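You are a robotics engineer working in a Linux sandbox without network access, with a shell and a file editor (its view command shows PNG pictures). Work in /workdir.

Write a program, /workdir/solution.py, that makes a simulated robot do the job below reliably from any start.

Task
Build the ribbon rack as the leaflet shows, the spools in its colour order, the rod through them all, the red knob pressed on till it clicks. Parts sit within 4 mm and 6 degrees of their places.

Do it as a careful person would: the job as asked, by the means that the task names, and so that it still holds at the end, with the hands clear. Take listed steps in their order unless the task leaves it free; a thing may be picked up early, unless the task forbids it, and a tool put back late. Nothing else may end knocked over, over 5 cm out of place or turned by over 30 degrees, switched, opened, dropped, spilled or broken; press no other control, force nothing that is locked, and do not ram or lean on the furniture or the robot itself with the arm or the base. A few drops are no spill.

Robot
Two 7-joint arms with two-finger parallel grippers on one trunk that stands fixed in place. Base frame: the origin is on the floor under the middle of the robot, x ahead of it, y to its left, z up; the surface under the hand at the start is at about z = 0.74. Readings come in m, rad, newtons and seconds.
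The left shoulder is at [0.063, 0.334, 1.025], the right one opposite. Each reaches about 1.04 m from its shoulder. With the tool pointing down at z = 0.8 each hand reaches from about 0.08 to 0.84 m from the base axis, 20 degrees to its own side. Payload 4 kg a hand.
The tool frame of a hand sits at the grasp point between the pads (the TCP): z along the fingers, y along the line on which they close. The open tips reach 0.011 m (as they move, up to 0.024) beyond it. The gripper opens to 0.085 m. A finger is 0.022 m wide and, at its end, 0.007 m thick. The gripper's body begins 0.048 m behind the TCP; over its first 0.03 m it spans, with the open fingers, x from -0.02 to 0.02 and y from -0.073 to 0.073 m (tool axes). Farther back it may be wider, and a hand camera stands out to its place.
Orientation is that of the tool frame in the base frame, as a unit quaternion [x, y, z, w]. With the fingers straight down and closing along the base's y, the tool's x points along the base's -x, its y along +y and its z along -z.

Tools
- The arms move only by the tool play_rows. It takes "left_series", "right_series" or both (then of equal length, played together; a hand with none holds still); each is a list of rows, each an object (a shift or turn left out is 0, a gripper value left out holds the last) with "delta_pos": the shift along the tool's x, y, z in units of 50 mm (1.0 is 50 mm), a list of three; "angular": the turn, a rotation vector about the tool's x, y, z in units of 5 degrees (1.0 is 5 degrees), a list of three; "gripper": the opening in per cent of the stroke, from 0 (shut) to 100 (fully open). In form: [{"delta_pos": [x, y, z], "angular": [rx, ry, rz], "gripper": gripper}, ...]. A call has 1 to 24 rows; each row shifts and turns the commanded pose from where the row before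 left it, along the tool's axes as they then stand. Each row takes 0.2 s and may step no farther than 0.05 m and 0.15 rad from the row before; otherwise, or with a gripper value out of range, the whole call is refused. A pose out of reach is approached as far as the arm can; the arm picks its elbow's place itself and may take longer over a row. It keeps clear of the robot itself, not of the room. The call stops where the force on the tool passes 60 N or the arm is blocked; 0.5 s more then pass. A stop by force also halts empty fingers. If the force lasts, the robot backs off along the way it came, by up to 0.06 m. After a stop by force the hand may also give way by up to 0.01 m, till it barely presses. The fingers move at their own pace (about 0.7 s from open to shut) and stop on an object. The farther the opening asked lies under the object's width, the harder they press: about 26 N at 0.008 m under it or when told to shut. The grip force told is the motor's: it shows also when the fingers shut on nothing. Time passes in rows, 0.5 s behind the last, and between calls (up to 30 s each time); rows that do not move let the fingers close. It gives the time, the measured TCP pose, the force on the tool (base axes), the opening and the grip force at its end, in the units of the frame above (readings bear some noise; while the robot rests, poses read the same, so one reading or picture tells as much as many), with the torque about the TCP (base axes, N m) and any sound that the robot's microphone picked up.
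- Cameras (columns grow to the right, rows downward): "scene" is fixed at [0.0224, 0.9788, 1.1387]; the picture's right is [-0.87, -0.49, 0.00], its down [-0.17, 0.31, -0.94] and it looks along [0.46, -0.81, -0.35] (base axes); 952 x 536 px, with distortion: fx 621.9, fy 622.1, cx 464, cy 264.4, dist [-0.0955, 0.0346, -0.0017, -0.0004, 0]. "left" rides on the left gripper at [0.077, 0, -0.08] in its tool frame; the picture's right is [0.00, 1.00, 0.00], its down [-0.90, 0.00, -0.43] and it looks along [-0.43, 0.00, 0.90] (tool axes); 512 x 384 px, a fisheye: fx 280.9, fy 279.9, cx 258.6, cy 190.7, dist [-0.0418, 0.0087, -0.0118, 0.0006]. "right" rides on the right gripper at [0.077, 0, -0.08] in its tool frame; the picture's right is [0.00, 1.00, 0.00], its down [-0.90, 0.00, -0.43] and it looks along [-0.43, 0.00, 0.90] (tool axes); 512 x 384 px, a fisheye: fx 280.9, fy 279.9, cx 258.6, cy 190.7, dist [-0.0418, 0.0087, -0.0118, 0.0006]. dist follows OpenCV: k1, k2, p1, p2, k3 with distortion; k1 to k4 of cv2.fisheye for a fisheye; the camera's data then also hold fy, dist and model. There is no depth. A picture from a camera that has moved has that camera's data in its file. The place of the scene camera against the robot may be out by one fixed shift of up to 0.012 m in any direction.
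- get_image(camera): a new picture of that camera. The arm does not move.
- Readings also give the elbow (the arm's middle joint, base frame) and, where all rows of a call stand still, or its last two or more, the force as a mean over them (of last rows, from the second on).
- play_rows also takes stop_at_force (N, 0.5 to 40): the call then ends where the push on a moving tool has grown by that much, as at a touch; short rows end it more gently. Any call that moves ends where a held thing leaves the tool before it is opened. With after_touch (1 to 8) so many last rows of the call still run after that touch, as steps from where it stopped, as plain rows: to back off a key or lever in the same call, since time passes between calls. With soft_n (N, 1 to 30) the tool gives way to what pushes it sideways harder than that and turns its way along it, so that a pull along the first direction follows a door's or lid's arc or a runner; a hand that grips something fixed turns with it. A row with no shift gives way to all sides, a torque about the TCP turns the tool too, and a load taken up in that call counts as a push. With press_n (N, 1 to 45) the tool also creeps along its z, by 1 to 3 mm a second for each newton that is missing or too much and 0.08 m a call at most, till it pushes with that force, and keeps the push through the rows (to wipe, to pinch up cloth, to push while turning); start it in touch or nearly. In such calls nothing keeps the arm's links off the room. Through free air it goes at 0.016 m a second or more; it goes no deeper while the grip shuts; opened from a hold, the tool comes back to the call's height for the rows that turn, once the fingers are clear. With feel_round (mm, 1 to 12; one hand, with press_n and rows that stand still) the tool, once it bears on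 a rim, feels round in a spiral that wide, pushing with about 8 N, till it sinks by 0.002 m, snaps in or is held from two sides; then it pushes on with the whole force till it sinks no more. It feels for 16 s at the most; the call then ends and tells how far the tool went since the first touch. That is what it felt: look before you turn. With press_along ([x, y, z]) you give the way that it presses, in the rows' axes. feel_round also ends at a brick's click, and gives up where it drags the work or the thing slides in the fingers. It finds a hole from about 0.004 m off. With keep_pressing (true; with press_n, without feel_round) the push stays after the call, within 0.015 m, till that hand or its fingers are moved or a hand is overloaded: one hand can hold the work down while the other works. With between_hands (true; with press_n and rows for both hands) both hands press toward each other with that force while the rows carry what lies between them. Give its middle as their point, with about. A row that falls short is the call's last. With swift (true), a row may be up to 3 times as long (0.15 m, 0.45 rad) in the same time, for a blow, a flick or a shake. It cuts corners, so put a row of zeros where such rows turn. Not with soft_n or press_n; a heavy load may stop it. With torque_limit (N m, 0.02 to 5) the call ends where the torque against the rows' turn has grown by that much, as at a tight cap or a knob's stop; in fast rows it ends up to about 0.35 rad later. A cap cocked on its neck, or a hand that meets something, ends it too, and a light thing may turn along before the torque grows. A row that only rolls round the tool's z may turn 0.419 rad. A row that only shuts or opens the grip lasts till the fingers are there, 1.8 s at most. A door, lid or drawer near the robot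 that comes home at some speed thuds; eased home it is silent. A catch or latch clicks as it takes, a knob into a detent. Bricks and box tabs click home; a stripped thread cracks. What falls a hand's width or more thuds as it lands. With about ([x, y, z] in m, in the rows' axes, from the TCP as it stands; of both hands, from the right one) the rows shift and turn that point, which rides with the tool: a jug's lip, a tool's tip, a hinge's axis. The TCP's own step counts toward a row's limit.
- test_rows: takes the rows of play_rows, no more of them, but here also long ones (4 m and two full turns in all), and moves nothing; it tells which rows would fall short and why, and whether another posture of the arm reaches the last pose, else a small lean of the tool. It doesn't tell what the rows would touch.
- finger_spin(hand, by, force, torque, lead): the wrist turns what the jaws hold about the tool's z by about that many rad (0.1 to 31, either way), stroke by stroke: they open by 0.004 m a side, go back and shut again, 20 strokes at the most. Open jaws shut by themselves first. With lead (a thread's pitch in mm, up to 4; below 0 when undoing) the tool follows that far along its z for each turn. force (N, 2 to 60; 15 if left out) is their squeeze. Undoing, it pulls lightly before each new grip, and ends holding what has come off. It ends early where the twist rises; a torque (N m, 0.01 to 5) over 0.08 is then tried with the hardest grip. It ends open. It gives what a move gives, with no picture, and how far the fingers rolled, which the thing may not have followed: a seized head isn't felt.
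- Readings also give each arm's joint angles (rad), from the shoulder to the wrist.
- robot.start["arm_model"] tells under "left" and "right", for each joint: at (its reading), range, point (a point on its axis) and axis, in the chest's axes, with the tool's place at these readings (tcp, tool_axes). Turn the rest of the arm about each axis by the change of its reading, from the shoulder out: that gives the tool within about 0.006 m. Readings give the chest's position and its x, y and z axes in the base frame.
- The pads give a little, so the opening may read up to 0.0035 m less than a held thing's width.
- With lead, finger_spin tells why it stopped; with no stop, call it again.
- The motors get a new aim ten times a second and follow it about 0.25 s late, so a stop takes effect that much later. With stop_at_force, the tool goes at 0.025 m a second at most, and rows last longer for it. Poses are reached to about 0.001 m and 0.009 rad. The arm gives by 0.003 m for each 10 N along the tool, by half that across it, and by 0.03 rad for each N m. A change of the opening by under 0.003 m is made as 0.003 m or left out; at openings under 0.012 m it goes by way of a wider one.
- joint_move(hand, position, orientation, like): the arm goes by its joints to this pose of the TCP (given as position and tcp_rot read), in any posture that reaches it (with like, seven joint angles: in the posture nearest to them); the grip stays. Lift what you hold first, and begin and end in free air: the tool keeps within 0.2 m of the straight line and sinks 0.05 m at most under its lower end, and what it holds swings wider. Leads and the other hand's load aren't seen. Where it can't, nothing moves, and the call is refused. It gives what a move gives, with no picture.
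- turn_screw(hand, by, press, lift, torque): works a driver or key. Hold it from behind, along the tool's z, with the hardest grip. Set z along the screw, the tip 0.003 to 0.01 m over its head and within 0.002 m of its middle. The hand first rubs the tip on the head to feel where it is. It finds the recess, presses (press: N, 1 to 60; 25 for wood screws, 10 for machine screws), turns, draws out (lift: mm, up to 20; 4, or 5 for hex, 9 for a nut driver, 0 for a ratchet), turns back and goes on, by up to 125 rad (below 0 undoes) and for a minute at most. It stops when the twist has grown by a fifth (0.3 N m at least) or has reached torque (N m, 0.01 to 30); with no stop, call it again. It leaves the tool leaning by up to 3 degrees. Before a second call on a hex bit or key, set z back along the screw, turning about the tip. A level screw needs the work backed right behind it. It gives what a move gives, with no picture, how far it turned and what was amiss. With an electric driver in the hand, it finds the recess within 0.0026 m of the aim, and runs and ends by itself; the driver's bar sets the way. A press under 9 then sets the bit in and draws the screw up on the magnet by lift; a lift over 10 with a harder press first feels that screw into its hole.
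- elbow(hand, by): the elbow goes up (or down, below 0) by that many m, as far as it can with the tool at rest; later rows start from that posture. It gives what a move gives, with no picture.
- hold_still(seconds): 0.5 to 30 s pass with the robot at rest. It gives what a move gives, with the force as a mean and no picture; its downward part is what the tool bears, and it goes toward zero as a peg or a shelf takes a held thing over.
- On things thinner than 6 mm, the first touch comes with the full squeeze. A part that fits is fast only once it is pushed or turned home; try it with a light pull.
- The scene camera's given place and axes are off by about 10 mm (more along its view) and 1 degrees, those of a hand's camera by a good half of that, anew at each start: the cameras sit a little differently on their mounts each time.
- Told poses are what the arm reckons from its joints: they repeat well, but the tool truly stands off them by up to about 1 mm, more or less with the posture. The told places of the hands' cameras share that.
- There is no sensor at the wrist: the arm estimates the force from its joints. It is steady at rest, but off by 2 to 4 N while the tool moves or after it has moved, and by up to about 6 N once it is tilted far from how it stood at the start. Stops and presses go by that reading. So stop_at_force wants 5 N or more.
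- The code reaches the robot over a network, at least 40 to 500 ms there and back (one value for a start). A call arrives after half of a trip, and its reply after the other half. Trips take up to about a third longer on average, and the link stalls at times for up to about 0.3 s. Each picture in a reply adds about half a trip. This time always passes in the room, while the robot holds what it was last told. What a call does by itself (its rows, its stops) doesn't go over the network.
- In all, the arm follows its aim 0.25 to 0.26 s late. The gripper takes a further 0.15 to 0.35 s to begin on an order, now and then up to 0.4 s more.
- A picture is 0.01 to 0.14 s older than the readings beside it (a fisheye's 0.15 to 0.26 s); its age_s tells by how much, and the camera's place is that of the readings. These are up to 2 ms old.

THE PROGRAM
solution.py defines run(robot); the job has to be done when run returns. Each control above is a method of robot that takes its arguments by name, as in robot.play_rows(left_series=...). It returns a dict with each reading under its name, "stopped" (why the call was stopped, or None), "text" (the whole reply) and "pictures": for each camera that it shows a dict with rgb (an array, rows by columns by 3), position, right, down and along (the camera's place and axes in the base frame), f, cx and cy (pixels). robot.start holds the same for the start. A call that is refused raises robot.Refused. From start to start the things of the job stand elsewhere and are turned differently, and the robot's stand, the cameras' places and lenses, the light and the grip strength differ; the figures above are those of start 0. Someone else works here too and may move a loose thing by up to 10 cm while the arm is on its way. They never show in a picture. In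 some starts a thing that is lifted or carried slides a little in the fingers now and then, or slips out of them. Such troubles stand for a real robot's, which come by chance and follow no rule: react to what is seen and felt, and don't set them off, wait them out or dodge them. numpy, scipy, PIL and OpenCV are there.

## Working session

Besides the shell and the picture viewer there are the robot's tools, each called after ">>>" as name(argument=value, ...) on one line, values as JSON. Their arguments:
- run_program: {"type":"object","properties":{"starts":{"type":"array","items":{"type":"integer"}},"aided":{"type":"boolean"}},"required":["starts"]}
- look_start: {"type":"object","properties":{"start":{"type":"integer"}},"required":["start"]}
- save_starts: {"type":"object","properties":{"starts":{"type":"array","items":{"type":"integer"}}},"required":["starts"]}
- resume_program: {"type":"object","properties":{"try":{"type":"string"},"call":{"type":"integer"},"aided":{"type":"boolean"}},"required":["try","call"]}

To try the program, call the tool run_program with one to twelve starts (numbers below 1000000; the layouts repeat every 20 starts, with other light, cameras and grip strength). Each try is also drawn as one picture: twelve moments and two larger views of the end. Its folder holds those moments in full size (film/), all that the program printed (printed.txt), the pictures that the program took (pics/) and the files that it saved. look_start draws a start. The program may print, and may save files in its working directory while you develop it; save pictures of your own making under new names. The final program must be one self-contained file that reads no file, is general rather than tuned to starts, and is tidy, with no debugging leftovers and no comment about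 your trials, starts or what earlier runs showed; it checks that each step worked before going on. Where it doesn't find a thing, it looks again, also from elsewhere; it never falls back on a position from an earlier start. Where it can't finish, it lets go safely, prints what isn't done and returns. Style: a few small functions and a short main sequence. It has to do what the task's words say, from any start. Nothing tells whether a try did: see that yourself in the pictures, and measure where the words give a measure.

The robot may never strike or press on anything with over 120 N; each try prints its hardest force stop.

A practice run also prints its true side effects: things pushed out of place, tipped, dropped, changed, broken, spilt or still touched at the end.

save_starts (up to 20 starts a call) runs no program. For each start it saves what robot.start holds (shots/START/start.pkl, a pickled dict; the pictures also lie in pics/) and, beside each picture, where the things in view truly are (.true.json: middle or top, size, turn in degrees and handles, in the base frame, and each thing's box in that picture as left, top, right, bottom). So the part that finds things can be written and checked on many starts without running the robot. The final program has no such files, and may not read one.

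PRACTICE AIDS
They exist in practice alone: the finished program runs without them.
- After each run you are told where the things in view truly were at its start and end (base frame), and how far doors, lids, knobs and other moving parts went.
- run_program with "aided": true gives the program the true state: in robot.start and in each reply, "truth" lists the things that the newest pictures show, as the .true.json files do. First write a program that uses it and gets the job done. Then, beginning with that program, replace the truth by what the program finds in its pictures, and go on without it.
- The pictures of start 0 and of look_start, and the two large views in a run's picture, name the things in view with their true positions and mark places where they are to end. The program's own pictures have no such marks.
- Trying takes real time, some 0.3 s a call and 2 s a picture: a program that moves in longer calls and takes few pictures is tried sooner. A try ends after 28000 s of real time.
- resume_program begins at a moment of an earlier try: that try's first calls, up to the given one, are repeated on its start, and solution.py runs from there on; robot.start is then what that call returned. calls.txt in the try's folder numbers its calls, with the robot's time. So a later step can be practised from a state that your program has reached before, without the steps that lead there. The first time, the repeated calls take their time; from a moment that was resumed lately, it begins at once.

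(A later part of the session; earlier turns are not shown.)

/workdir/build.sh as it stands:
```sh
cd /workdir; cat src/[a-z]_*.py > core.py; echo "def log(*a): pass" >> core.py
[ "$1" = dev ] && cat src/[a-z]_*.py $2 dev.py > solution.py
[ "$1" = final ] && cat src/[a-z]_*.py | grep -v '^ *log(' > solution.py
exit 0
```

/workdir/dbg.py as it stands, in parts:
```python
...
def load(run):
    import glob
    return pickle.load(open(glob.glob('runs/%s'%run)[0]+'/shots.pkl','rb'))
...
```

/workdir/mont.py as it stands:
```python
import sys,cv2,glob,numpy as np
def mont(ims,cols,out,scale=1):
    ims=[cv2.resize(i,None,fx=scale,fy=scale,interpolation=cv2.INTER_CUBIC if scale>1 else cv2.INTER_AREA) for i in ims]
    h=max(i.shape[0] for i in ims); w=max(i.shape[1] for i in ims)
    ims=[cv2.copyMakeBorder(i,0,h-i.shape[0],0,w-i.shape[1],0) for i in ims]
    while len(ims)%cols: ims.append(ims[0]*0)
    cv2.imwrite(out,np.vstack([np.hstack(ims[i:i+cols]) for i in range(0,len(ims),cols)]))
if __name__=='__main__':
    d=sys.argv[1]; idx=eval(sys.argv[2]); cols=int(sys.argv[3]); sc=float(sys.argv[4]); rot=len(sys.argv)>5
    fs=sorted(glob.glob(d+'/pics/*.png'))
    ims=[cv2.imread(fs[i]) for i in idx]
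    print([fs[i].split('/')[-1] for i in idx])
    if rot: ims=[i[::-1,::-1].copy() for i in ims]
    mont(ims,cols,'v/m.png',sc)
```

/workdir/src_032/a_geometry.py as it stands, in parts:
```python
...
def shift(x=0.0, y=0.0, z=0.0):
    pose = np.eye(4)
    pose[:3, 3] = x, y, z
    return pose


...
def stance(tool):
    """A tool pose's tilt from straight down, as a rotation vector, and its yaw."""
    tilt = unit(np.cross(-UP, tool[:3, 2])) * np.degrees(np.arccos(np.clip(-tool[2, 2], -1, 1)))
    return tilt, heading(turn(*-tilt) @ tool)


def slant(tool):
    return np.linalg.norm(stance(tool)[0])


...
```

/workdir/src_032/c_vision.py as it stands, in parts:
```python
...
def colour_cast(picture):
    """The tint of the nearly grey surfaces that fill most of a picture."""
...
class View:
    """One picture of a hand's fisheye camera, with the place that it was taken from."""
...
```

>>> run_program(starts=[206,207,208,209,210,211,212,213,214,215,216,217])

```text
start 206: the program ran to its end; ended at 809 s after 492 calls; force stops 0; side effects: none; picture: runs/032_start206/film.png
truly, at the start (base frame, m): ribbon rack base middle [0.546, 0.075, 0.754], turned -99.0 degrees; rack end middle [0.567, 0.421, 0.784], turned -88.0 degrees; guide bar middle [0.477, 0.368, 0.757], turned -88.0 degrees; rack end middle [0.571, 0.321, 0.784], turned -88.0 degrees; guide bar middle [0.433, 0.366, 0.757], turned -88.0 degrees; pink ribbon spool middle [0.46, -0.19, 0.775], turned 166.0 degrees; orange ribbon spool middle [0.572, -0.156, 0.775], turned 166.0 degrees; yellow ribbon spool middle [0.543, -0.273, 0.775], turned 166.0 degrees; green ribbon spool middle [0.475, -0.132, 0.775], turned 166.0 degrees; blue ribbon spool middle [0.431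, -0.307, 0.775], turned 166.0 degrees; purple ribbon spool middle [0.557, -0.214, 0.775], turned 166.0 degrees; spool rod middle [0.385, 0.365, 0.764], turned -102.0 degrees; red end knob middle [0.404, -0.145, 0.765], turned 76.0 degrees; white ribbon spool middle [0.446, -0.248, 0.775], turned 166.0 degrees; ribbon spool board middle [0.482, -0.226, 0.75], turned -104.0 degrees; rack parts board middle [0.497, 0.369, 0.75], turned -88.0 degrees
truly, at the end (base frame, m): ribbon rack base middle [0.545, 0.074, 0.754], turned -99.0 degrees; rack end middle [0.559, 0.169, 0.78], turned -99.0 degrees; guide bar middle [0.593, 0.066, 0.773], turned -99.0 degrees; rack end middle [0.531, -0.021, 0.78], turned -99.0 degrees; guide bar middle [0.496, 0.08, 0.773], turned -99.0 degrees; pink ribbon spool middle [0.557, 0.147, 0.783], turned 171.0 degrees; orange ribbon spool middle [0.552, 0.118, 0.783], turned 171.0 degrees; yellow ribbon spool middle [0.546, 0.088, 0.782], turned 171.0 degrees; green ribbon spool middle [0.543, 0.059, 0.783], turned 171.0 degrees; blue ribbon spool middle [0.539, 0.03, 0.782], turned 171.0 degrees; purple ribbon spool middle [0.534, 0.002, 0.782], turned 170.0 degrees; spool rod middle [0.545, 0.078, 0.783], turned 172.0 degrees; red end knob middle [0.528, -0.04, 0.783], turned -8.0 degrees; white ribbon spool middle [0.444, -0.248, 0.775], turned -14.0 degrees; ribbon spool board middle [0.481, -0.226, 0.75], turned -104.0 degrees; rack parts board middle [0.496, 0.369, 0.75], turned -88.0 degrees

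start 207: the program ran to its end; ended at 704 s after 471 calls; force stops 0; side effects: none; picture: runs/032_start207/film.png
truly, at the start (base frame, m): ribbon rack base middle [0.545, 0.06, 0.754], turned -71.0 degrees; rack end middle [0.577, 0.438, 0.784], turned -87.0 degrees; guide bar middle [0.487, 0.384, 0.757], turned -87.0 degrees; rack end middle [0.581, 0.338, 0.784], turned -87.0 degrees; guide bar middle [0.443, 0.381, 0.757], turned -87.0 degrees; pink ribbon spool middle [0.457, -0.206, 0.775], turned -177.0 degrees; orange ribbon spool middle [0.554, -0.142, 0.775], turned -177.0 degrees; yellow ribbon spool middle [0.56, -0.261, 0.775], turned -177.0 degrees; green ribbon spool middle [0.454, -0.146, 0.775], turned -177.0 degrees; blue ribbon spool middle [0.463, -0.326, 0.775], turned -177.0 degrees; purple ribbon spool middle [0.557, -0.202, 0.775], turned -177.0 degrees; spool rod middle [0.395, 0.379, 0.764], turned -102.0 degrees; red end knob middle [0.39, -0.179, 0.765], turned 93.0 degrees; white ribbon spool middle [0.46, -0.266, 0.775], turned -177.0 degrees; ribbon spool board middle [0.487, -0.235, 0.75], turned -87.0 degrees; rack parts board middle [0.507, 0.385, 0.75], turned -87.0 degrees
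truly, at the end (base frame, m): ribbon rack base middle [0.547, 0.06, 0.754], turned -71.0 degrees; rack end middle [0.515, 0.15, 0.78], turned -71.0 degrees; guide bar middle [0.593, 0.076, 0.773], turned -71.0 degrees; rack end middle [0.579, -0.031, 0.78], turned -71.0 degrees; guide bar middle [0.501, 0.043, 0.773], turned -71.0 degrees; pink ribbon spool middle [0.522, 0.129, 0.783], turned 19.0 degrees; orange ribbon spool middle [0.533, 0.102, 0.783], turned -161.0 degrees; yellow ribbon spool middle [0.541, 0.074, 0.783], turned 19.0 degrees; green ribbon spool middle [0.552, 0.046, 0.783], turned 19.0 degrees; blue ribbon spool middle [0.56, 0.02, 0.783], turned 19.0 degrees; purple ribbon spool middle [0.57, -0.007, 0.783], turned 19.0 degrees; spool rod middle [0.545, 0.064, 0.783], turned 19.0 degrees; red end knob middle [0.585, -0.048, 0.783], turned -161.0 degrees; white ribbon spool middle [0.463, -0.266, 0.775], turned -178.0 degrees; ribbon spool board middle [0.49, -0.235, 0.75], turned -87.0 degrees; rack parts board middle [0.508, 0.385, 0.75], turned -87.0 degrees

start 208: the program ran to its end; ended at 698 s after 453 calls; force stops 0; side effects: none; picture: runs/032_start208/film.png
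truly, at the start (base frame, m): ribbon rack base middle [0.438, 0.07, 0.754], turned -94.0 degrees; rack end middle [0.472, 0.413, 0.784], turned -86.0 degrees; guide bar middle [0.384, 0.357, 0.757], turned -86.0 degrees; rack end middle [0.479, 0.313, 0.784], turned -86.0 degrees; guide bar middle [0.34, 0.354, 0.757], turned -86.0 degrees; pink ribbon spool middle [0.365, -0.188, 0.775], turned 179.0 degrees; orange ribbon spool middle [0.466, -0.13, 0.775], turned 179.0 degrees; yellow ribbon spool middle [0.464, -0.25, 0.775], turned 179.0 degrees; green ribbon spool middle [0.366, -0.128, 0.775], turned 179.0 degrees; blue ribbon spool middle [0.363, -0.308, 0.775], turned 179.0 degrees; purple ribbon spool middle [0.465, -0.19, 0.775], turned 179.0 degrees; spool rod middle [0.292, 0.351, 0.764], turned -100.0 degrees; red end knob middle [0.3, -0.157, 0.765], turned 89.0 degrees; white ribbon spool middle [0.364, -0.248, 0.775], turned 179.0 degrees; ribbon spool board middle [0.394, -0.218, 0.75], turned -91.0 degrees; rack parts board middle [0.404, 0.358, 0.75], turned -86.0 degrees
truly, at the end (base frame, m): ribbon rack base middle [0.438, 0.069, 0.754], turned -94.0 degrees; rack end middle [0.433, -0.027, 0.78], turned -94.0 degrees; guide bar middle [0.488, 0.065, 0.773], turned -93.0 degrees; rack end middle [0.445, 0.165, 0.78], turned -94.0 degrees; guide bar middle [0.39, 0.072, 0.773], turned -94.0 degrees; pink ribbon spool middle [0.444, 0.143, 0.783], turned 176.0 degrees; orange ribbon spool middle [0.441, 0.114, 0.783], turned 177.0 degrees; yellow ribbon spool middle [0.439, 0.084, 0.783], turned -3.0 degrees; green ribbon spool middle [0.438, 0.056, 0.783], turned 177.0 degrees; blue ribbon spool middle [0.437, 0.027, 0.783], turned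 177.0 degrees; purple ribbon spool middle [0.433, -0.004, 0.783], turned -4.0 degrees; spool rod middle [0.439, 0.073, 0.783], turned -3.0 degrees; red end knob middle [0.432, -0.045, 0.783], turned 176.0 degrees; white ribbon spool middle [0.366, -0.248, 0.775], turned 179.0 degrees; rack parts board middle [0.404, 0.358, 0.75], turned -86.0 degrees; ribbon spool board middle [0.396, -0.218, 0.75], turned -91.0 degrees

start 209: the program ran to its end; ended at 832 s after 452 calls; force stops 0; side effects: none; picture: runs/032_start209/film.png
truly, at the start (base frame, m): ribbon rack base middle [0.436, 0.039, 0.754], turned -96.0 degrees; rack end middle [0.465, 0.389, 0.784], turned -89.0 degrees; guide bar middle [0.374, 0.337, 0.757], turned -89.0 degrees; rack end middle [0.467, 0.289, 0.784], turned -89.0 degrees; guide bar middle [0.33, 0.335, 0.757], turned -89.0 degrees; pink ribbon spool middle [0.369, -0.246, 0.775], turned 175.0 degrees; orange ribbon spool middle [0.474, -0.195, 0.775], turned 175.0 degrees; yellow ribbon spool middle [0.464, -0.314, 0.775], turned 175.0 degrees; green ribbon spool middle [0.375, -0.186, 0.775], turned 175.0 degrees; blue ribbon spool middle [0.359, -0.365, 0.775], turned 175.0 degrees; purple ribbon spool middle [0.469, -0.254, 0.775], turned 175.0 degrees; spool rod middle [0.282, 0.334, 0.764], turned -103.0 degrees; red end knob middle [0.306, -0.21, 0.765], turned 85.0 degrees; white ribbon spool middle [0.364, -0.305, 0.775], turned 175.0 degrees; ribbon rack leaflet middle [0.706, 0.01, 0.873], turned -84.0 degrees; ribbon spool board middle [0.396, -0.278, 0.75], turned -95.0 degrees
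truly, at the end (base frame, m): ribbon rack base middle [0.436, 0.041, 0.754], turned -96.0 degrees; rack end middle [0.446, 0.136, 0.78], turned -96.0 degrees; guide bar middle [0.485, 0.036, 0.773], turned 84.0 degrees; rack end middle [0.426, -0.055, 0.78], turned -96.0 degrees; guide bar middle [0.387, 0.045, 0.773], turned 84.0 degrees; pink ribbon spool middle [0.445, 0.114, 0.783], turned 174.0 degrees; orange ribbon spool middle [0.442, 0.085, 0.783], turned 174.0 degrees; yellow ribbon spool middle [0.439, 0.056, 0.783], turned 174.0 degrees; green ribbon spool middle [0.436, 0.027, 0.783], turned 175.0 degrees; blue ribbon spool middle [0.431, -0.002, 0.783], turned -5.0 degrees; purple ribbon spool middle [0.43, -0.031, 0.783], turned 174.0 degrees; spool rod middle [0.436, 0.045, 0.783], turned 174.0 degrees; red end knob middle [0.424, -0.074, 0.783], turned -5.0 degrees; white ribbon spool middle [0.365, -0.305, 0.775], turned 175.0 degrees; ribbon spool board middle [0.397, -0.278, 0.75], turned -95.0 degrees; rack parts board middle [0.393, 0.337, 0.75], turned -89.0 degrees

start 210: the program ran to its end; ended at 712 s after 453 calls; force stops 0; side effects: none; picture: runs/032_start210/film.png
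truly, at the start (base frame, m): ribbon rack base middle [0.421, 0.11, 0.754], turned -105.0 degrees; rack end middle [0.468, 0.452, 0.784], turned -91.0 degrees; guide bar middle [0.375, 0.404, 0.757], turned -91.0 degrees; rack end middle [0.466, 0.352, 0.784], turned -91.0 degrees; guide bar middle [0.331, 0.405, 0.757], turned -91.0 degrees; pink ribbon spool middle [0.349, -0.184, 0.775], turned -157.0 degrees; orange ribbon spool middle [0.418, -0.089, 0.775], turned -157.0 degrees; yellow ribbon spool middle [0.465, -0.2, 0.775], turned -157.0 degrees; green ribbon spool middle [0.326, -0.128, 0.775], turned -157.0 degrees; blue ribbon spool middle [0.396, -0.294, 0.775], turned -157.0 degrees; purple ribbon spool middle [0.441, -0.145, 0.775], turned -157.0 degrees; spool rod middle [0.283, 0.406, 0.764], turned -105.0 degrees; red end knob middle [0.277, -0.182, 0.765], turned 113.0 degrees; white ribbon spool middle [0.373, -0.239, 0.775], turned -157.0 degrees; ribbon spool board middle [0.388, -0.2, 0.75], turned -67.0 degrees; ribbon rack leaflet middle [0.71, 0.11, 0.873], turned -96.0 degrees
truly, at the end (base frame, m): ribbon rack base middle [0.42, 0.106, 0.754], turned -104.0 degrees; rack end middle [0.443, 0.199, 0.78], turned -104.0 degrees; guide bar middle [0.372, 0.117, 0.773], turned -104.0 degrees; rack end middle [0.396, 0.013, 0.78], turned -104.0 degrees; guide bar middle [0.467, 0.093, 0.773], turned -104.0 degrees; pink ribbon spool middle [0.439, 0.177, 0.783], turned 166.0 degrees; orange ribbon spool middle [0.432, 0.148, 0.783], turned 166.0 degrees; yellow ribbon spool middle [0.423, 0.121, 0.783], turned -13.0 degrees; green ribbon spool middle [0.417, 0.092, 0.783], turned 166.0 degrees; blue ribbon spool middle [0.408, 0.063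, 0.783], turned -14.0 degrees; purple ribbon spool middle [0.401, 0.035, 0.783], turned -14.0 degrees; spool rod middle [0.42, 0.11, 0.783], turned -14.0 degrees; red end knob middle [0.391, -0.005, 0.783], turned -14.0 degrees; white ribbon spool middle [0.371, -0.239, 0.775], turned -157.0 degrees; rack parts board middle [0.396, 0.403, 0.75], turned -91.0 degrees; ribbon spool board middle [0.386, -0.2, 0.75], turned -67.0 degrees

start 211: the program ran to its end; ended at 751 s after 471 calls; force stops 0; side effects: none; picture: runs/032_start211/film.png
truly, at the start (base frame, m): ribbon rack base middle [0.44, 0.072, 0.754], turned -87.0 degrees; rack end middle [0.482, 0.415, 0.784], turned -91.0 degrees; guide bar middle [0.389, 0.365, 0.757], turned -91.0 degrees; rack end middle [0.481, 0.315, 0.784], turned -91.0 degrees; guide bar middle [0.345, 0.366, 0.757], turned -91.0 degrees; pink ribbon spool middle [0.352, -0.202, 0.775], turned -166.0 degrees; orange ribbon spool middle [0.435, -0.12, 0.775], turned -166.0 degrees; yellow ribbon spool middle [0.463, -0.237, 0.775], turned -166.0 degrees; green ribbon spool middle [0.337, -0.144, 0.775], turned -166.0 degrees; blue ribbon spool middle [0.38, -0.319, 0.775], turned -166.0 degrees; purple ribbon spool middle [0.449, -0.178, 0.775], turned -166.0 degrees; spool rod middle [0.297, 0.366, 0.764], turned -105.0 degrees; red end knob middle [0.281, -0.189, 0.765], turned 104.0 degrees; white ribbon spool middle [0.366, -0.26, 0.775], turned -166.0 degrees; ribbon spool board middle [0.387, -0.224, 0.75], turned -76.0 degrees; rack parts board middle [0.409, 0.365, 0.75], turned -91.0 degrees
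truly, at the end (base frame, m): ribbon rack base middle [0.439, 0.071, 0.754], turned -87.0 degrees; rack end middle [0.435, 0.167, 0.78], turned -87.0 degrees; guide bar middle [0.39, 0.068, 0.773], turned -87.0 degrees; rack end middle [0.444, -0.025, 0.78], turned -87.0 degrees; guide bar middle [0.488, 0.073, 0.773], turned -87.0 degrees; pink ribbon spool middle [0.436, 0.145, 0.783], turned -177.0 degrees; orange ribbon spool middle [0.438, 0.115, 0.783], turned -177.0 degrees; yellow ribbon spool middle [0.437, 0.086, 0.783], turned 3.0 degrees; green ribbon spool middle [0.441, 0.058, 0.783], turned -177.0 degrees; blue ribbon spool middle [0.44, 0.028, 0.783], turned 3.0 degrees; purple ribbon spool middle [0.443, 0.0, 0.783], turned -177.0 degrees; spool rod middle [0.44, 0.075, 0.783], turned -177.0 degrees; red end knob middle [0.446, -0.044, 0.783], turned 3.0 degrees; white ribbon spool middle [0.364, -0.261, 0.775], turned 14.0 degrees; rack parts board middle [0.409, 0.365, 0.75], turned -91.0 degrees; ribbon spool board middle [0.387, -0.224, 0.75], turned -76.0 degrees

start 212: the program ran to its end; ended at 806 s after 482 calls; force stops 0; side effects: none; picture: runs/032_start212/film.png
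truly, at the start (base frame, m): ribbon rack base middle [0.471, 0.133, 0.754], turned -80.0 degrees; rack end middle [0.525, 0.48, 0.784], turned -91.0 degrees; guide bar middle [0.432, 0.432, 0.757], turned -91.0 degrees; rack end middle [0.524, 0.38, 0.784], turned -91.0 degrees; guide bar middle [0.388, 0.432, 0.757], turned -91.0 degrees; pink ribbon spool middle [0.402, -0.171, 0.775], turned -166.0 degrees; orange ribbon spool middle [0.484, -0.088, 0.775], turned -166.0 degrees; yellow ribbon spool middle [0.514, -0.205, 0.775], turned -166.0 degrees; green ribbon spool middle [0.387, -0.113, 0.775], turned -166.0 degrees; blue ribbon spool middle [0.431, -0.287, 0.775], turned -166.0 degrees; purple ribbon spool middle [0.499, -0.146, 0.775], turned -166.0 degrees; spool rod middle [0.34, 0.433, 0.764], turned -105.0 degrees; red end knob middle [0.331, -0.158, 0.765], turned 105.0 degrees; white ribbon spool middle [0.417, -0.229, 0.775], turned -166.0 degrees; ribbon spool board middle [0.438, -0.193, 0.75], turned -76.0 degrees; rack parts board middle [0.452, 0.431, 0.75], turned -91.0 degrees
truly, at the end (base frame, m): ribbon rack base middle [0.47, 0.131, 0.754], turned -79.0 degrees; rack end middle [0.452, 0.225, 0.78], turned -79.0 degrees; guide bar middle [0.518, 0.14, 0.773], turned -79.0 degrees; rack end middle [0.488, 0.037, 0.78], turned -79.0 degrees; guide bar middle [0.422, 0.122, 0.773], turned -79.0 degrees; pink ribbon spool middle [0.457, 0.204, 0.783], turned -169.0 degrees; orange ribbon spool middle [0.463, 0.175, 0.783], turned -169.0 degrees; yellow ribbon spool middle [0.468, 0.147, 0.783], turned -169.0 degrees; green ribbon spool middle [0.473, 0.118, 0.783], turned -169.0 degrees; blue ribbon spool middle [0.477, 0.089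, 0.783], turned 11.0 degrees; purple ribbon spool middle [0.484, 0.061, 0.783], turned -169.0 degrees; spool rod middle [0.469, 0.135, 0.783], turned 11.0 degrees; red end knob middle [0.491, 0.019, 0.783], turned 12.0 degrees; white ribbon spool middle [0.415, -0.23, 0.775], turned 14.0 degrees; rack parts board middle [0.455, 0.43, 0.75], turned -91.0 degrees; ribbon spool board middle [0.437, -0.193, 0.75], turned -76.0 degrees

start 213: the program ran to its end; ended at 693 s after 441 calls; force stops 0; side effects: none; picture: runs/032_start213/film.png
truly, at the start (base frame, m): ribbon rack base middle [0.541, 0.064, 0.754], turned -99.0 degrees; rack end middle [0.565, 0.444, 0.784], turned -85.0 degrees; guide bar middle [0.478, 0.386, 0.757], turned -85.0 degrees; rack end middle [0.574, 0.345, 0.784], turned -85.0 degrees; guide bar middle [0.434, 0.382, 0.757], turned -85.0 degrees; pink ribbon spool middle [0.466, -0.2, 0.775], turned 159.0 degrees; orange ribbon spool middle [0.581, -0.18, 0.775], turned 159.0 degrees; yellow ribbon spool middle [0.538, -0.292, 0.775], turned 159.0 degrees; green ribbon spool middle [0.488, -0.144, 0.775], turned 159.0 degrees; blue ribbon spool middle [0.424, -0.313, 0.775], turned 159.0 degrees; purple ribbon spool middle [0.56, -0.236, 0.775], turned 159.0 degrees; spool rod middle [0.386, 0.378, 0.764], turned -99.0 degrees; red end knob middle [0.416, -0.149, 0.765], turned 70.0 degrees; white ribbon spool middle [0.445, -0.256, 0.775], turned 159.0 degrees; ribbon spool board middle [0.483, -0.239, 0.75], turned -111.0 degrees; rack parts board middle [0.498, 0.388, 0.75], turned -85.0 degrees
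truly, at the end (base frame, m): ribbon rack base middle [0.54, 0.063, 0.754], turned -99.0 degrees; rack end middle [0.556, 0.157, 0.78], turned -99.0 degrees; guide bar middle [0.589, 0.054, 0.773], turned -99.0 degrees; rack end middle [0.525, -0.032, 0.78], turned -99.0 degrees; guide bar middle [0.492, 0.07, 0.773], turned -99.0 degrees; pink ribbon spool middle [0.553, 0.135, 0.783], turned 171.0 degrees; orange ribbon spool middle [0.548, 0.107, 0.783], turned 170.0 degrees; yellow ribbon spool middle [0.544, 0.078, 0.783], turned 171.0 degrees; green ribbon spool middle [0.539, 0.049, 0.783], turned 171.0 degrees; blue ribbon spool middle [0.534, 0.021, 0.783], turned 171.0 degrees; purple ribbon spool middle [0.53, -0.008, 0.783], turned 171.0 degrees; spool rod middle [0.541, 0.067, 0.783], turned -9.0 degrees; red end knob middle [0.522, -0.05, 0.783], turned 170.0 degrees; white ribbon spool middle [0.443, -0.256, 0.775], turned -21.0 degrees; ribbon spool board middle [0.483, -0.238, 0.75], turned -111.0 degrees; rack parts board middle [0.499, 0.388, 0.75], turned -85.0 degrees

start 214: the program ran to its end; ended at 703 s after 465 calls; force stops 0; side effects: none; picture: runs/032_start214/film.png
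truly, at the start (base frame, m): ribbon rack base middle [0.445, 0.062, 0.754], turned -93.0 degrees; rack end middle [0.469, 0.437, 0.784], turned -79.0 degrees; guide bar middle [0.389, 0.371, 0.757], turned -79.0 degrees; rack end middle [0.488, 0.339, 0.784], turned -79.0 degrees; guide bar middle [0.345, 0.362, 0.757], turned -79.0 degrees; pink ribbon spool middle [0.38, -0.2, 0.775], turned 167.0 degrees; orange ribbon spool middle [0.491, -0.164, 0.775], turned 167.0 degrees; yellow ribbon spool middle [0.465, -0.281, 0.775], turned 167.0 degrees; green ribbon spool middle [0.394, -0.142, 0.775], turned 167.0 degrees; blue ribbon spool middle [0.354, -0.317, 0.775], turned 167.0 degrees; purple ribbon spool middle [0.478, -0.222, 0.775], turned 167.0 degrees; spool rod middle [0.298, 0.353, 0.764], turned -93.0 degrees; red end knob middle [0.323, -0.156, 0.765], turned 78.0 degrees; white ribbon spool middle [0.367, -0.259, 0.775], turned 167.0 degrees; ribbon spool board middle [0.402, -0.236, 0.75], turned -103.0 degrees; ribbon rack leaflet middle [0.708, 0.074, 0.873], turned -91.0 degrees
truly, at the end (base frame, m): ribbon rack base middle [0.445, 0.061, 0.754], turned -93.0 degrees; rack end middle [0.451, 0.157, 0.78], turned -93.0 degrees; guide bar middle [0.495, 0.058, 0.773], turned 87.0 degrees; rack end middle [0.44, -0.035, 0.78], turned -93.0 degrees; guide bar middle [0.397, 0.064, 0.773], turned 87.0 degrees; pink ribbon spool middle [0.45, 0.135, 0.783], turned 177.0 degrees; orange ribbon spool middle [0.448, 0.105, 0.783], turned 176.0 degrees; yellow ribbon spool middle [0.446, 0.077, 0.783], turned 177.0 degrees; green ribbon spool middle [0.445, 0.048, 0.783], turned 177.0 degrees; blue ribbon spool middle [0.443, 0.019, 0.783],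 turned 177.0 degrees; purple ribbon spool middle [0.442, -0.01, 0.783], turned 177.0 degrees; spool rod middle [0.445, 0.066, 0.783], turned 177.0 degrees; red end knob middle [0.439, -0.053, 0.783], turned 176.0 degrees; white ribbon spool middle [0.37, -0.259, 0.775], turned 167.0 degrees; rack parts board middle [0.408, 0.374, 0.75], turned -79.0 degrees; ribbon spool board middle [0.406, -0.237, 0.75], turned -103.0 degrees

start 215: the program ran to its end; ended at 766 s after 483 calls; force stops 0; side effects: none; picture: runs/032_start215/film.png
truly, at the start (base frame, m): ribbon rack base middle [0.425, 0.107, 0.754], turned -95.0 degrees; rack end middle [0.473, 0.467, 0.784], turned -88.0 degrees; guide bar middle [0.383, 0.414, 0.757], turned -88.0 degrees; rack end middle [0.477, 0.367, 0.784], turned -88.0 degrees; guide bar middle [0.339, 0.413, 0.757], turned -88.0 degrees; pink ribbon spool middle [0.355, -0.148, 0.775], turned 165.0 degrees; orange ribbon spool middle [0.468, -0.117, 0.775], turned 165.0 degrees; yellow ribbon spool middle [0.436, -0.233, 0.775], turned 165.0 degrees; green ribbon spool middle [0.371, -0.091, 0.775], turned 165.0 degrees; blue ribbon spool middle [0.324, -0.264, 0.775], turned 165.0 degrees; purple ribbon spool middle [0.452, -0.175, 0.775], turned 165.0 degrees; spool rod middle [0.291, 0.411, 0.764], turned -102.0 degrees; red end knob middle [0.3, -0.102, 0.765], turned 75.0 degrees; rack parts board middle [0.403, 0.415, 0.75], turned -88.0 degrees; ribbon rack leaflet middle [0.697, 0.129, 0.873], turned -81.0 degrees; white ribbon spool middle [0.34, -0.206, 0.775], turned 165.0 degrees
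truly, at the end (base frame, m): ribbon rack base middle [0.425, 0.108, 0.754], turned -94.0 degrees; rack end middle [0.433, 0.203, 0.78], turned -95.0 degrees; guide bar middle [0.376, 0.111, 0.773], turned -94.0 degrees; rack end middle [0.418, 0.012, 0.78], turned -94.0 degrees; guide bar middle [0.474, 0.103, 0.773], turned -94.0 degrees; pink ribbon spool middle [0.432, 0.181, 0.782], turned 175.0 degrees; orange ribbon spool middle [0.429, 0.152, 0.783], turned 175.0 degrees; yellow ribbon spool middle [0.427, 0.123, 0.782], turned 175.0 degrees; green ribbon spool middle [0.425, 0.094, 0.783], turned 175.0 degrees; blue ribbon spool middle [0.422, 0.066, 0.783], turned 176.0 degrees; purple ribbon spool middle [0.42, 0.037, 0.783], turned 176.0 degrees; spool rod middle [0.427, 0.112, 0.783], turned -5.0 degrees; red end knob middle [0.417, -0.007, 0.783], turned 175.0 degrees; rack parts board middle [0.404, 0.414, 0.75], turned -88.0 degrees; white ribbon spool middle [0.34, -0.206, 0.775], turned 165.0 degrees; ribbon spool board middle [0.376, -0.185, 0.75], turned -105.0 degrees

start 216: the program ran to its end; ended at 700 s after 456 calls; force stops 0; side effects: none; picture: runs/032_start216/film.png
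truly, at the start (base frame, m): ribbon rack base middle [0.488, 0.011, 0.754], turned -87.0 degrees; rack end middle [0.498, 0.409, 0.784], turned -67.0 degrees; guide bar middle [0.433, 0.327, 0.757], turned -67.0 degrees; rack end middle [0.537, 0.317, 0.784], turned -67.0 degrees; guide bar middle [0.393, 0.31, 0.757], turned -67.0 degrees; pink ribbon spool middle [0.39, -0.277, 0.775], turned -160.0 degrees; orange ribbon spool middle [0.463, -0.186, 0.775], turned -160.0 degrees; yellow ribbon spool middle [0.505, -0.299, 0.775], turned -160.0 degrees; green ribbon spool middle [0.37, -0.221, 0.775], turned -160.0 degrees; blue ribbon spool middle [0.432, -0.39, 0.775], turned -160.0 degrees; purple ribbon spool middle [0.484, -0.243, 0.775], turned -160.0 degrees; spool rod middle [0.348, 0.291, 0.764], turned -81.0 degrees; red end knob middle [0.318, -0.272, 0.765], turned 111.0 degrees; ribbon rack leaflet middle [0.757, 0.018, 0.873], turned -91.0 degrees; white ribbon spool middle [0.411, -0.334, 0.775], turned -160.0 degrees; ribbon spool board middle [0.428, -0.295, 0.75], turned -70.0 degrees
truly, at the end (base frame, m): ribbon rack base middle [0.489, 0.008, 0.754], turned -87.0 degrees; rack end middle [0.483, 0.104, 0.78], turned -87.0 degrees; guide bar middle [0.538, 0.01, 0.773], turned 93.0 degrees; rack end middle [0.494, -0.088, 0.78], turned -87.0 degrees; guide bar middle [0.44, 0.004, 0.773], turned 93.0 degrees; pink ribbon spool middle [0.484, 0.081, 0.783], turned 3.0 degrees; orange ribbon spool middle [0.486, 0.052, 0.783], turned 3.0 degrees; yellow ribbon spool middle [0.487, 0.023, 0.783], turned 3.0 degrees; green ribbon spool middle [0.49, -0.005, 0.783], turned 3.0 degrees; blue ribbon spool middle [0.49, -0.034, 0.783], turned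 3.0 degrees; purple ribbon spool middle [0.492, -0.064, 0.783], turned 3.0 degrees; spool rod middle [0.488, 0.013, 0.783], turned -176.0 degrees; red end knob middle [0.495, -0.106, 0.783], turned 177.0 degrees; white ribbon spool middle [0.41, -0.334, 0.775], turned 20.0 degrees; rack parts board middle [0.451, 0.335, 0.75], turned -67.0 degrees; ribbon spool board middle [0.429, -0.295, 0.75], turned -70.0 degrees

start 217: the program ran to its end; ended at 782 s after 500 calls; force stops 0; side effects: none; picture: runs/032_start217/film.png
truly, at the start (base frame, m): ribbon rack base middle [0.541, 0.056, 0.754], turned -78.0 degrees; rack end middle [0.574, 0.407, 0.784], turned -97.0 degrees; guide bar middle [0.476, 0.369, 0.757], turned -97.0 degrees; rack end middle [0.561, 0.308, 0.784], turned -97.0 degrees; guide bar middle [0.432, 0.375, 0.757], turned -97.0 degrees; pink ribbon spool middle [0.444, -0.216, 0.775], turned -178.0 degrees; orange ribbon spool middle [0.542, -0.152, 0.775], turned -178.0 degrees; yellow ribbon spool middle [0.547, -0.272, 0.775], turned -178.0 degrees; green ribbon spool middle [0.442, -0.156, 0.775], turned -178.0 degrees; blue ribbon spool middle [0.449, -0.336, 0.775], turned -178.0 degrees; purple ribbon spool middle [0.544, -0.212, 0.775], turned -178.0 degrees; spool rod middle [0.385, 0.381, 0.764], turned -112.0 degrees; red end knob middle [0.377, -0.189, 0.765], turned 93.0 degrees; white ribbon spool middle [0.447, -0.276, 0.775], turned -178.0 degrees; rack parts board middle [0.496, 0.367, 0.75], turned -97.0 degrees; ribbon spool board middle [0.475, -0.245, 0.75], turned -88.0 degrees
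truly, at the end (base frame, m): ribbon rack base middle [0.542, 0.054, 0.754], turned -78.0 degrees; rack end middle [0.562, -0.041, 0.78], turned -78.0 degrees; guide bar middle [0.59, 0.063, 0.773], turned -78.0 degrees; rack end middle [0.522, 0.147, 0.78], turned -78.0 degrees; guide bar middle [0.494, 0.042, 0.773], turned -78.0 degrees; pink ribbon spool middle [0.528, 0.125, 0.783], turned -168.0 degrees; orange ribbon spool middle [0.532, 0.097, 0.783], turned 12.0 degrees; yellow ribbon spool middle [0.539, 0.067, 0.783], turned 12.0 degrees; green ribbon spool middle [0.545, 0.04, 0.783], turned -168.0 degrees; blue ribbon spool middle [0.551, 0.012, 0.783], turned 12.0 degrees; purple ribbon spool middle [0.558, -0.018, 0.783], turned -168.0 degrees; spool rod middle [0.541, 0.058, 0.783], turned 12.0 degrees; red end knob middle [0.565, -0.058, 0.783], turned 12.0 degrees; white ribbon spool middle [0.449, -0.276, 0.775], turned -178.0 degrees; rack parts board middle [0.495, 0.367, 0.75], turned -97.0 degrees; ribbon spool board middle [0.477, -0.245, 0.75], turned -88.0 degrees
```

```bash
cd /workdir && ls runs/032_start206 runs/032_start206/film && ls runs/032_start206/pics | tail -4 && wc -c runs/032*/printed.txt | tail -13 && tail -5 runs/032_start206/calls.txt | cut -c1-200; cut -d' ' -f3- runs/032*/calls.txt | sed -E 's/[-0-9.]+//g' | sort | uniq -c | sort -rn | head -12 | cut -c1-200
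```

```text
runs/032_start206:
calls.txt
film
film.png
pics
printed.txt
solution.py

runs/032_start206/film:
00_0s.png
01_28s.png
02_64s.png
03_96s.png
04_138s.png
05_178s.png
06_274s.png
07_341s.png
08_470s.png
09_581s.png
10_763s.png
11_809s.png
537_right.json
537_right.png
540_right.json
540_right.png
0 runs/032_start206/printed.txt
0 runs/032_start207/printed.txt
0 runs/032_start208/printed.txt
0 runs/032_start209/printed.txt
0 runs/032_start210/printed.txt
0 runs/032_start211/printed.txt
0 runs/032_start212/printed.txt
0 runs/032_start213/printed.txt
0 runs/032_start214/printed.txt
0 runs/032_start215/printed.txt
0 runs/032_start216/printed.txt
0 runs/032_start217/printed.txt
0 total
488 800.0 s get_image
489 803.5 s play_rows
490 804.1 s get_image
491 807.6 s play_rows
492 808.5 s play_rows
   4306 s play_rows
   1267 s get_image
     24 s joint_move
     22 s elbow
```

View /workdir/runs/032_start217/film.png

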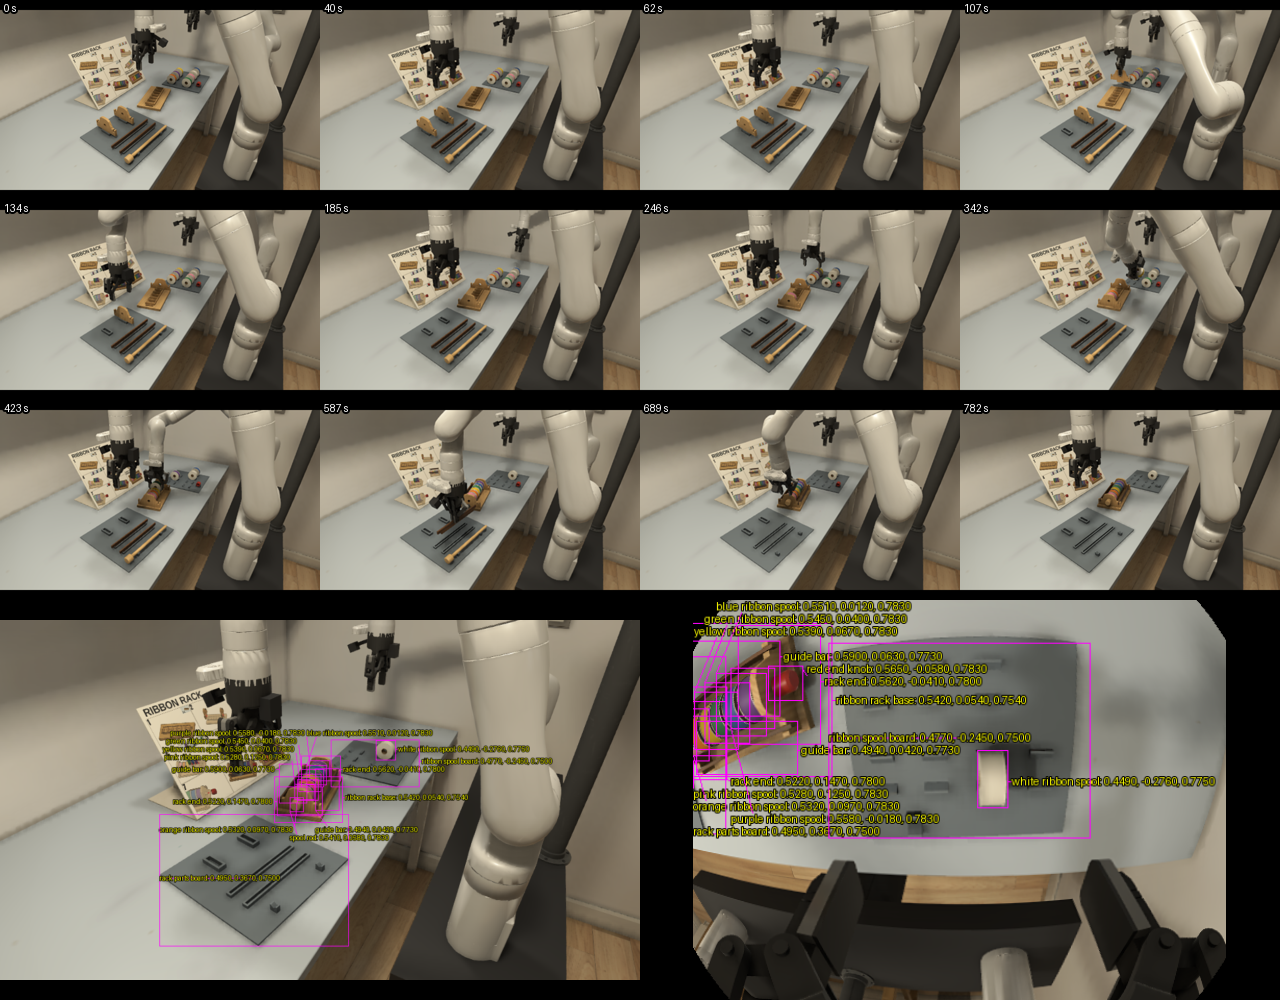

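```bash
cd /workdir && cat > chk.py <<'EOF'
import numpy as np,glob,cv2
from mont import mont
# x y z yaw of: base, end, bar, end, bar, six spools, rod, knob (copied from run_program's reply)
E={206:"545 74 754 -99;559 169 780 -99;593 66 773 -99;531 -21 780 -99;496 80 773 -99;557 147 783 171;552 118 783 171;546 88 782 171;543 59 783 171;539 30 782 171;534 2 782 170;545 78 783 172;528 -40 783 -8",
207:"547 60 754 -71;515 150 780 -71;593 76 773 -71;579 -31 780 -71;501 43 773 -71;522 129 783 19;533 102 783 -161;541 74 783 19;552 46 783 19;560 20 783 19;570 -7 783 19;545 64 783 19;585 -48 783 -161",
208:"438 69 754 -94;433 -27 780 -94;488 65 773 -93;445 165 780 -94;390 72 773 -94;444 143 783 176;441 114 783 177;439 84 783 -3;438 56 783 177;437 27 783 177;433 -4 783 -4;439 73 783 -3;432 -45 783 176",
209:"436 41 754 -96;446 136 780 -96;485 36 773 84;426 -55 780 -96;387 45 773 84;445 114 783 174;442 85 783 174;439 56 783 174;436 27 783 175;431 -2 783 -5;430 -31 783 174;436 45 783 174;424 -74 783 -5",
210:"420 106 754 -104;443 199 780 -104;372 117 773 -104;396 13 780 -104;467 93 773 -104;439 177 783 166;432 148 783 166;423 121 783 -13;417 92 783 166;408 63 783 -14;401 35 783 -14;420 110 783 -14;391 -5 783 -14",
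211:"439 71 754 -87;435 167 780 -87;390 68 773 -87;444 -25 780 -87;488 73 773 -87;436 145 783 -177;438 115 783 -177;437 86 783 3;441 58 783 -177;440 28 783 3;443 0 783 -177;440 75 783 -177;446 -44 783 3",
212:"470 131 754 -79;452 225 780 -79;518 140 773 -79;488 37 780 -79;422 122 773 -79;457 204 783 -169;463 175 783 -169;468 147 783 -169;473 118 783 -169;477 89 783 11;484 61 783 -169;469 135 783 11;491 19 783 12",
213:"540 63 754 -99;556 157 780 -99;589 54 773 -99;525 -32 780 -99;492 70 773 -99;553 135 783 171;548 107 783 170;544 78 783 171;539 49 783 171;534 21 783 171;530 -8 783 171;541 67 783 -9;522 -50 783 170",
214:"445 61 754 -93;451 157 780 -93;495 58 773 87;440 -35 780 -93;397 64 773 87;450 135 783 177;448 105 783 176;446 77 783 177;445 48 783 177;443 19 783 177;442 -10 783 177;445 66 783 177;439 -53 783 176",
215:"425 108 754 -94;433 203 780 -95;376 111 773 -94;418 12 780 -94;474 103 773 -94;432 181 782 175;429 152 783 175;427 123 782 175;425 94 783 175;422 66 783 176;420 37 783 176;427 112 783 -5;417 -7 783 175",
216:"489 8 754 -87;483 104 780 -87;538 10 773 93;494 -88 780 -87;440 4 773 93;484 81 783 3;486 52 783 3;487 23 783 3;490 -5 783 3;490 -34 783 3;492 -64 783 3;488 13 783 -176;495 -106 783 177",
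217:"542 54 754 -78;562 -41 780 -78;590 63 773 -78;522 147 780 -78;494 42 773 -78;528 125 783 -168;532 97 783 12;539 67 783 12;545 40 783 -168;551 12 783 12;558 -18 783 -168;541 58 783 12;565 -58 783 12"}
ims=[]
for k,s in E.items():
    A=np.array([r.split() for r in s.split(';')],float); b,A=A[0],A[1:]; h=np.radians(b[3]+90); c,n=np.cos(h),np.sin(h)
    P=(A[:,:3]-b[:3])@np.array([[c,-n,0],[n,c,0],[0,0,1]])
    G=[(0,96*np.sign(P[0,1]),26),(49*np.sign(P[1,0]),0,19),(0,-96*np.sign(P[0,1]),26),(-49*np.sign(P[1,0]),0,19)]+[(0,72.5-29*i,29.5) for i in range(6)]+[(0,4,29.5),(0,-115,29.5)]
    ang=(A[:,3]-b[3]-np.r_[[0]*4,[90]*8]+90)%180-90
    pics=sorted(glob.glob('runs/032_start%d/pics/*_[lr]*.png'%k))
    print(k,'worst mm %.1f'%np.linalg.norm(P-G,axis=1).max(),'worst deg',abs(ang).max(),'rod-knob %.1f'%(P[-2,1]-P[-1,1]),'pictures',len(pics))
    im=cv2.imread(pics[-1])[20:250,0:330]; cv2.putText(im,str(k),(4,20),0,0.6,(0,255,255),2); ims.append(im)
mont(ims,4,'v/m.png',1)
EOF
python chk.py
```

```text
206 worst mm 2.0 worst deg 1.0 rod-knob 119.2 pictures 119
207 worst mm 1.7 worst deg 0.0 rod-knob 118.9 pictures 105
208 worst mm 2.5 worst deg 1.0 rod-knob 118.2 pictures 105
209 worst mm 1.8 worst deg 1.0 rod-knob 119.6 pictures 101
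210 worst mm 1.7 worst deg 1.0 rod-knob 118.6 pictures 103
211 worst mm 2.0 worst deg 0.0 rod-knob 119.2 pictures 107
212 worst mm 2.1 worst deg 1.0 rod-knob 118.1 pictures 111
213 worst mm 1.9 worst deg 1.0 rod-knob 118.5 pictures 103
214 worst mm 2.1 worst deg 1.0 rod-knob 119.2 pictures 109
215 worst mm 2.5 worst deg 1.0 rod-knob 119.4 pictures 112
216 worst mm 2.0 worst deg 6.0 rod-knob 119.2 pictures 105
217 worst mm 1.8 worst deg 0.0 rod-knob 118.5 pictures 111
```

View /workdir/v/m.png

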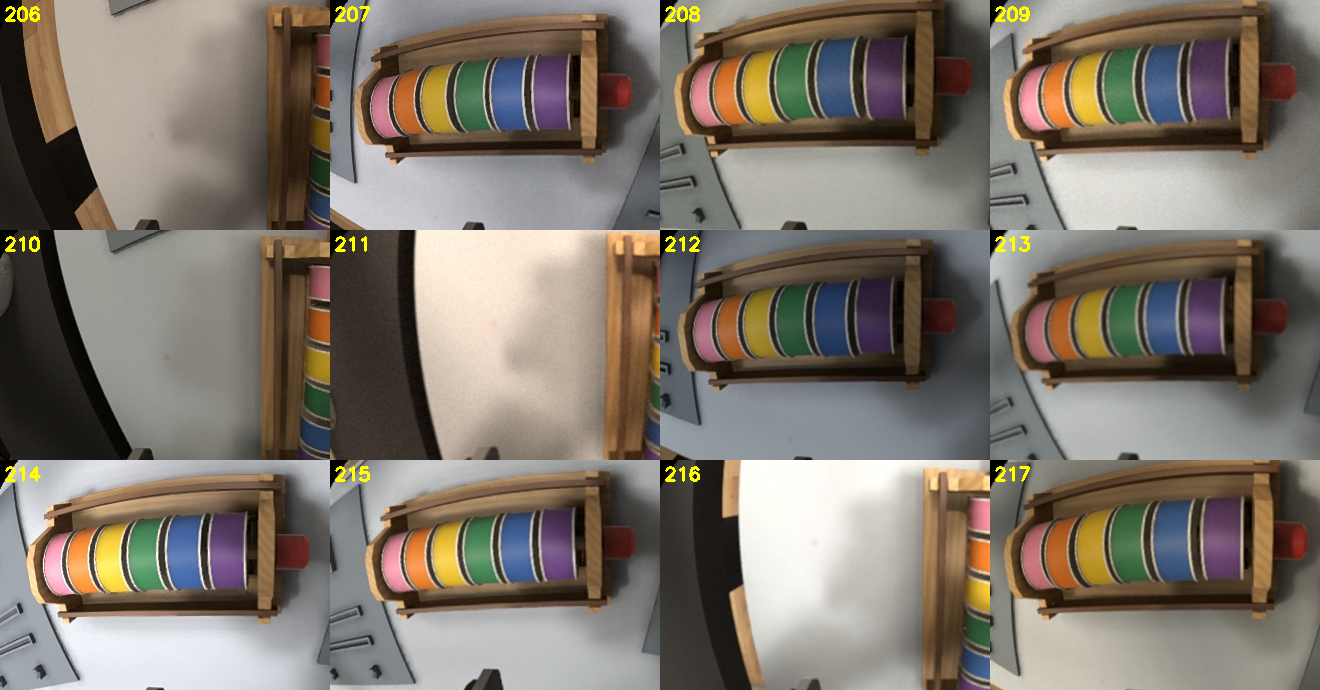

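```bash
cd /workdir && sh build.sh && cat runs/032_start216/pics/$(ls runs/032_start216/pics | tail -2 | head -1) | tr -d ' \n' | cut -c1-500; echo; cat > seq.py <<'EOF'
from dbg import *
import glob,json,sys
def pics(run):
    out=[]
    for f in sorted(glob.glob('runs/%s/pics/*_[lr]*.json'%run),key=lambda f:int(f.split('/')[-1].split('_')[0])):
        if '/000_' in f: continue
        j=json.load(open(f)); j['file']=f[:-4]+'png'; out.append(j)
    return out
CAM=shift(77,0,-80); CAM[:3,:3]=Rotation.from_matrix(np.c_[(0,1,0),(-.9,0,-.43),(-.43,0,.9)]).as_matrix()
def tool(j):
    T=shift(*1000*np.array(j['position'])); T[:3,:3]=Rotation.from_matrix(np.c_[j['right'],j['down'],j['along']]).as_matrix(); return T@np.linalg.inv(CAM)
def view(j,w=85):
    j=dict(j,rgb=cv2.imread(j['file'])[...,::-1]); return View(j,colour_cast(j),np.eye(4),tool(j),w)
if __name__=='__main__':
    for d in sorted(glob.glob('runs/%s_*'%sys.argv[1])):
        s=''
        for i,j in enumerate(pics(d[5:])):
            T=tool(j); z=T[2,3]; yaw=stance(T)[1]%360
            c='h' if z>1000 else 's' if abs(z-930)<3 else 'v' if abs(z-900)<2.5 and slant(T)>12 else ('o' if abs(yaw-180)<30 else 'd') if abs(z-904)<2.5 else 'p'
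            s+=c.upper() if 'left' in j['file'] else c
        print(d[-3:],s)
EOF
OMP_NUM_THREADS=1 python seq.py 032
```

```text
{"position":[0.4132,0.0803,0.9848],"right":[0.9984,0.0555,0.0111],"down":[0.0452,-0.9002,0.4331],"along":[0.034,-0.4319,-0.9012],"f":280.9,"cx":258.6,"cy":190.7,"fy":279.9,"dist":[-0.0418,0.0087,-0.0118,0.0006],"model":"fisheye","age_s":0.195}

206 hpdppdHPDPPDOSSVPPoPPOOPPOSSVPPoPPOossvpppoopppoopppoopppoopppoopppoOPPooPOOOSSVssvSSVPPooPOODPPppPooooooooooOoppppod
207 hpdppdHPDPPDOSSVPPoPPOOPPoPPODossvpppoopppoopppoopppoopppoopppoODPPooPODODPPooPOOPPppPooooooooooOoppppo
208 hpdppdHPDPPDOSSVPPoPPOOPPoPPOossvpppoopppoodpppoodpppoopppoopppoOPPooPOOPPooPODOPPppPooooooooooOodppppo
209 hpdppdHPDPPDOSSVPPoPPOOPPoPPOossvpppoopppoopppoopppoopppoopppoOPPooPOOPPooPOOPPppPooooooooooOoppppo
210 hpdppdHPDPPDOSSVPPoPPOOPPoPPOossvpppoopppoopppoopppoopppoopppoOPPooPOOPPooPODOPPppPooooooooooOoppppod
211 hpdppdHPDPPDOSSVPPoPPOOPPoPPOossvpppoopppoopppoodpppoopppoopppodOPPooPODOPPooPODODPPppPooooooooooOoppppod
212 hpdppdHPDPPDOSSVPPoPPOOPPoPPOossvpppoopppoopppoopppoopppoopppoOPPooPoooPODODPPooPODODPPppPooooooooooODodppppo
213 hpdppdHPDPPDOSSVPPoPPOOPPoPPOossvpppoopppoopppoopppoopppoopppodOPPooPOOPPooPOODPPppPooooooooooOoppppo
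214 hpdppdHPDPPDOSSVPPoPPOOPPoPPOossvpppoopppooppossvpppoopppoodpppoopppoOPPooPOOPPooPODOPPppPooooooooooOoppppo
215 hpdppdHPDPPDOSSVPPoPPOOPPoPPOossvpppoopppoodpppododpppododpppoodpppoOPPooPOOPPooPodooPOOPPppPooooooooooOoppppo
216 hpdppdHPDPPDOSSVPPoPPOOPPoPPOossvpppoopppoopppoopppoopppoopppodOPPooPOOPPooPODODPPppPooooooooooOoppppod
217 hpdppdHPDPPDOSSVPPoPPOOPPoPPOossvpppoopppooppoSSVPPpppodopppodopppoopppoOPPooPOOPPooPOOPPppPooooooooooOoppppo
```

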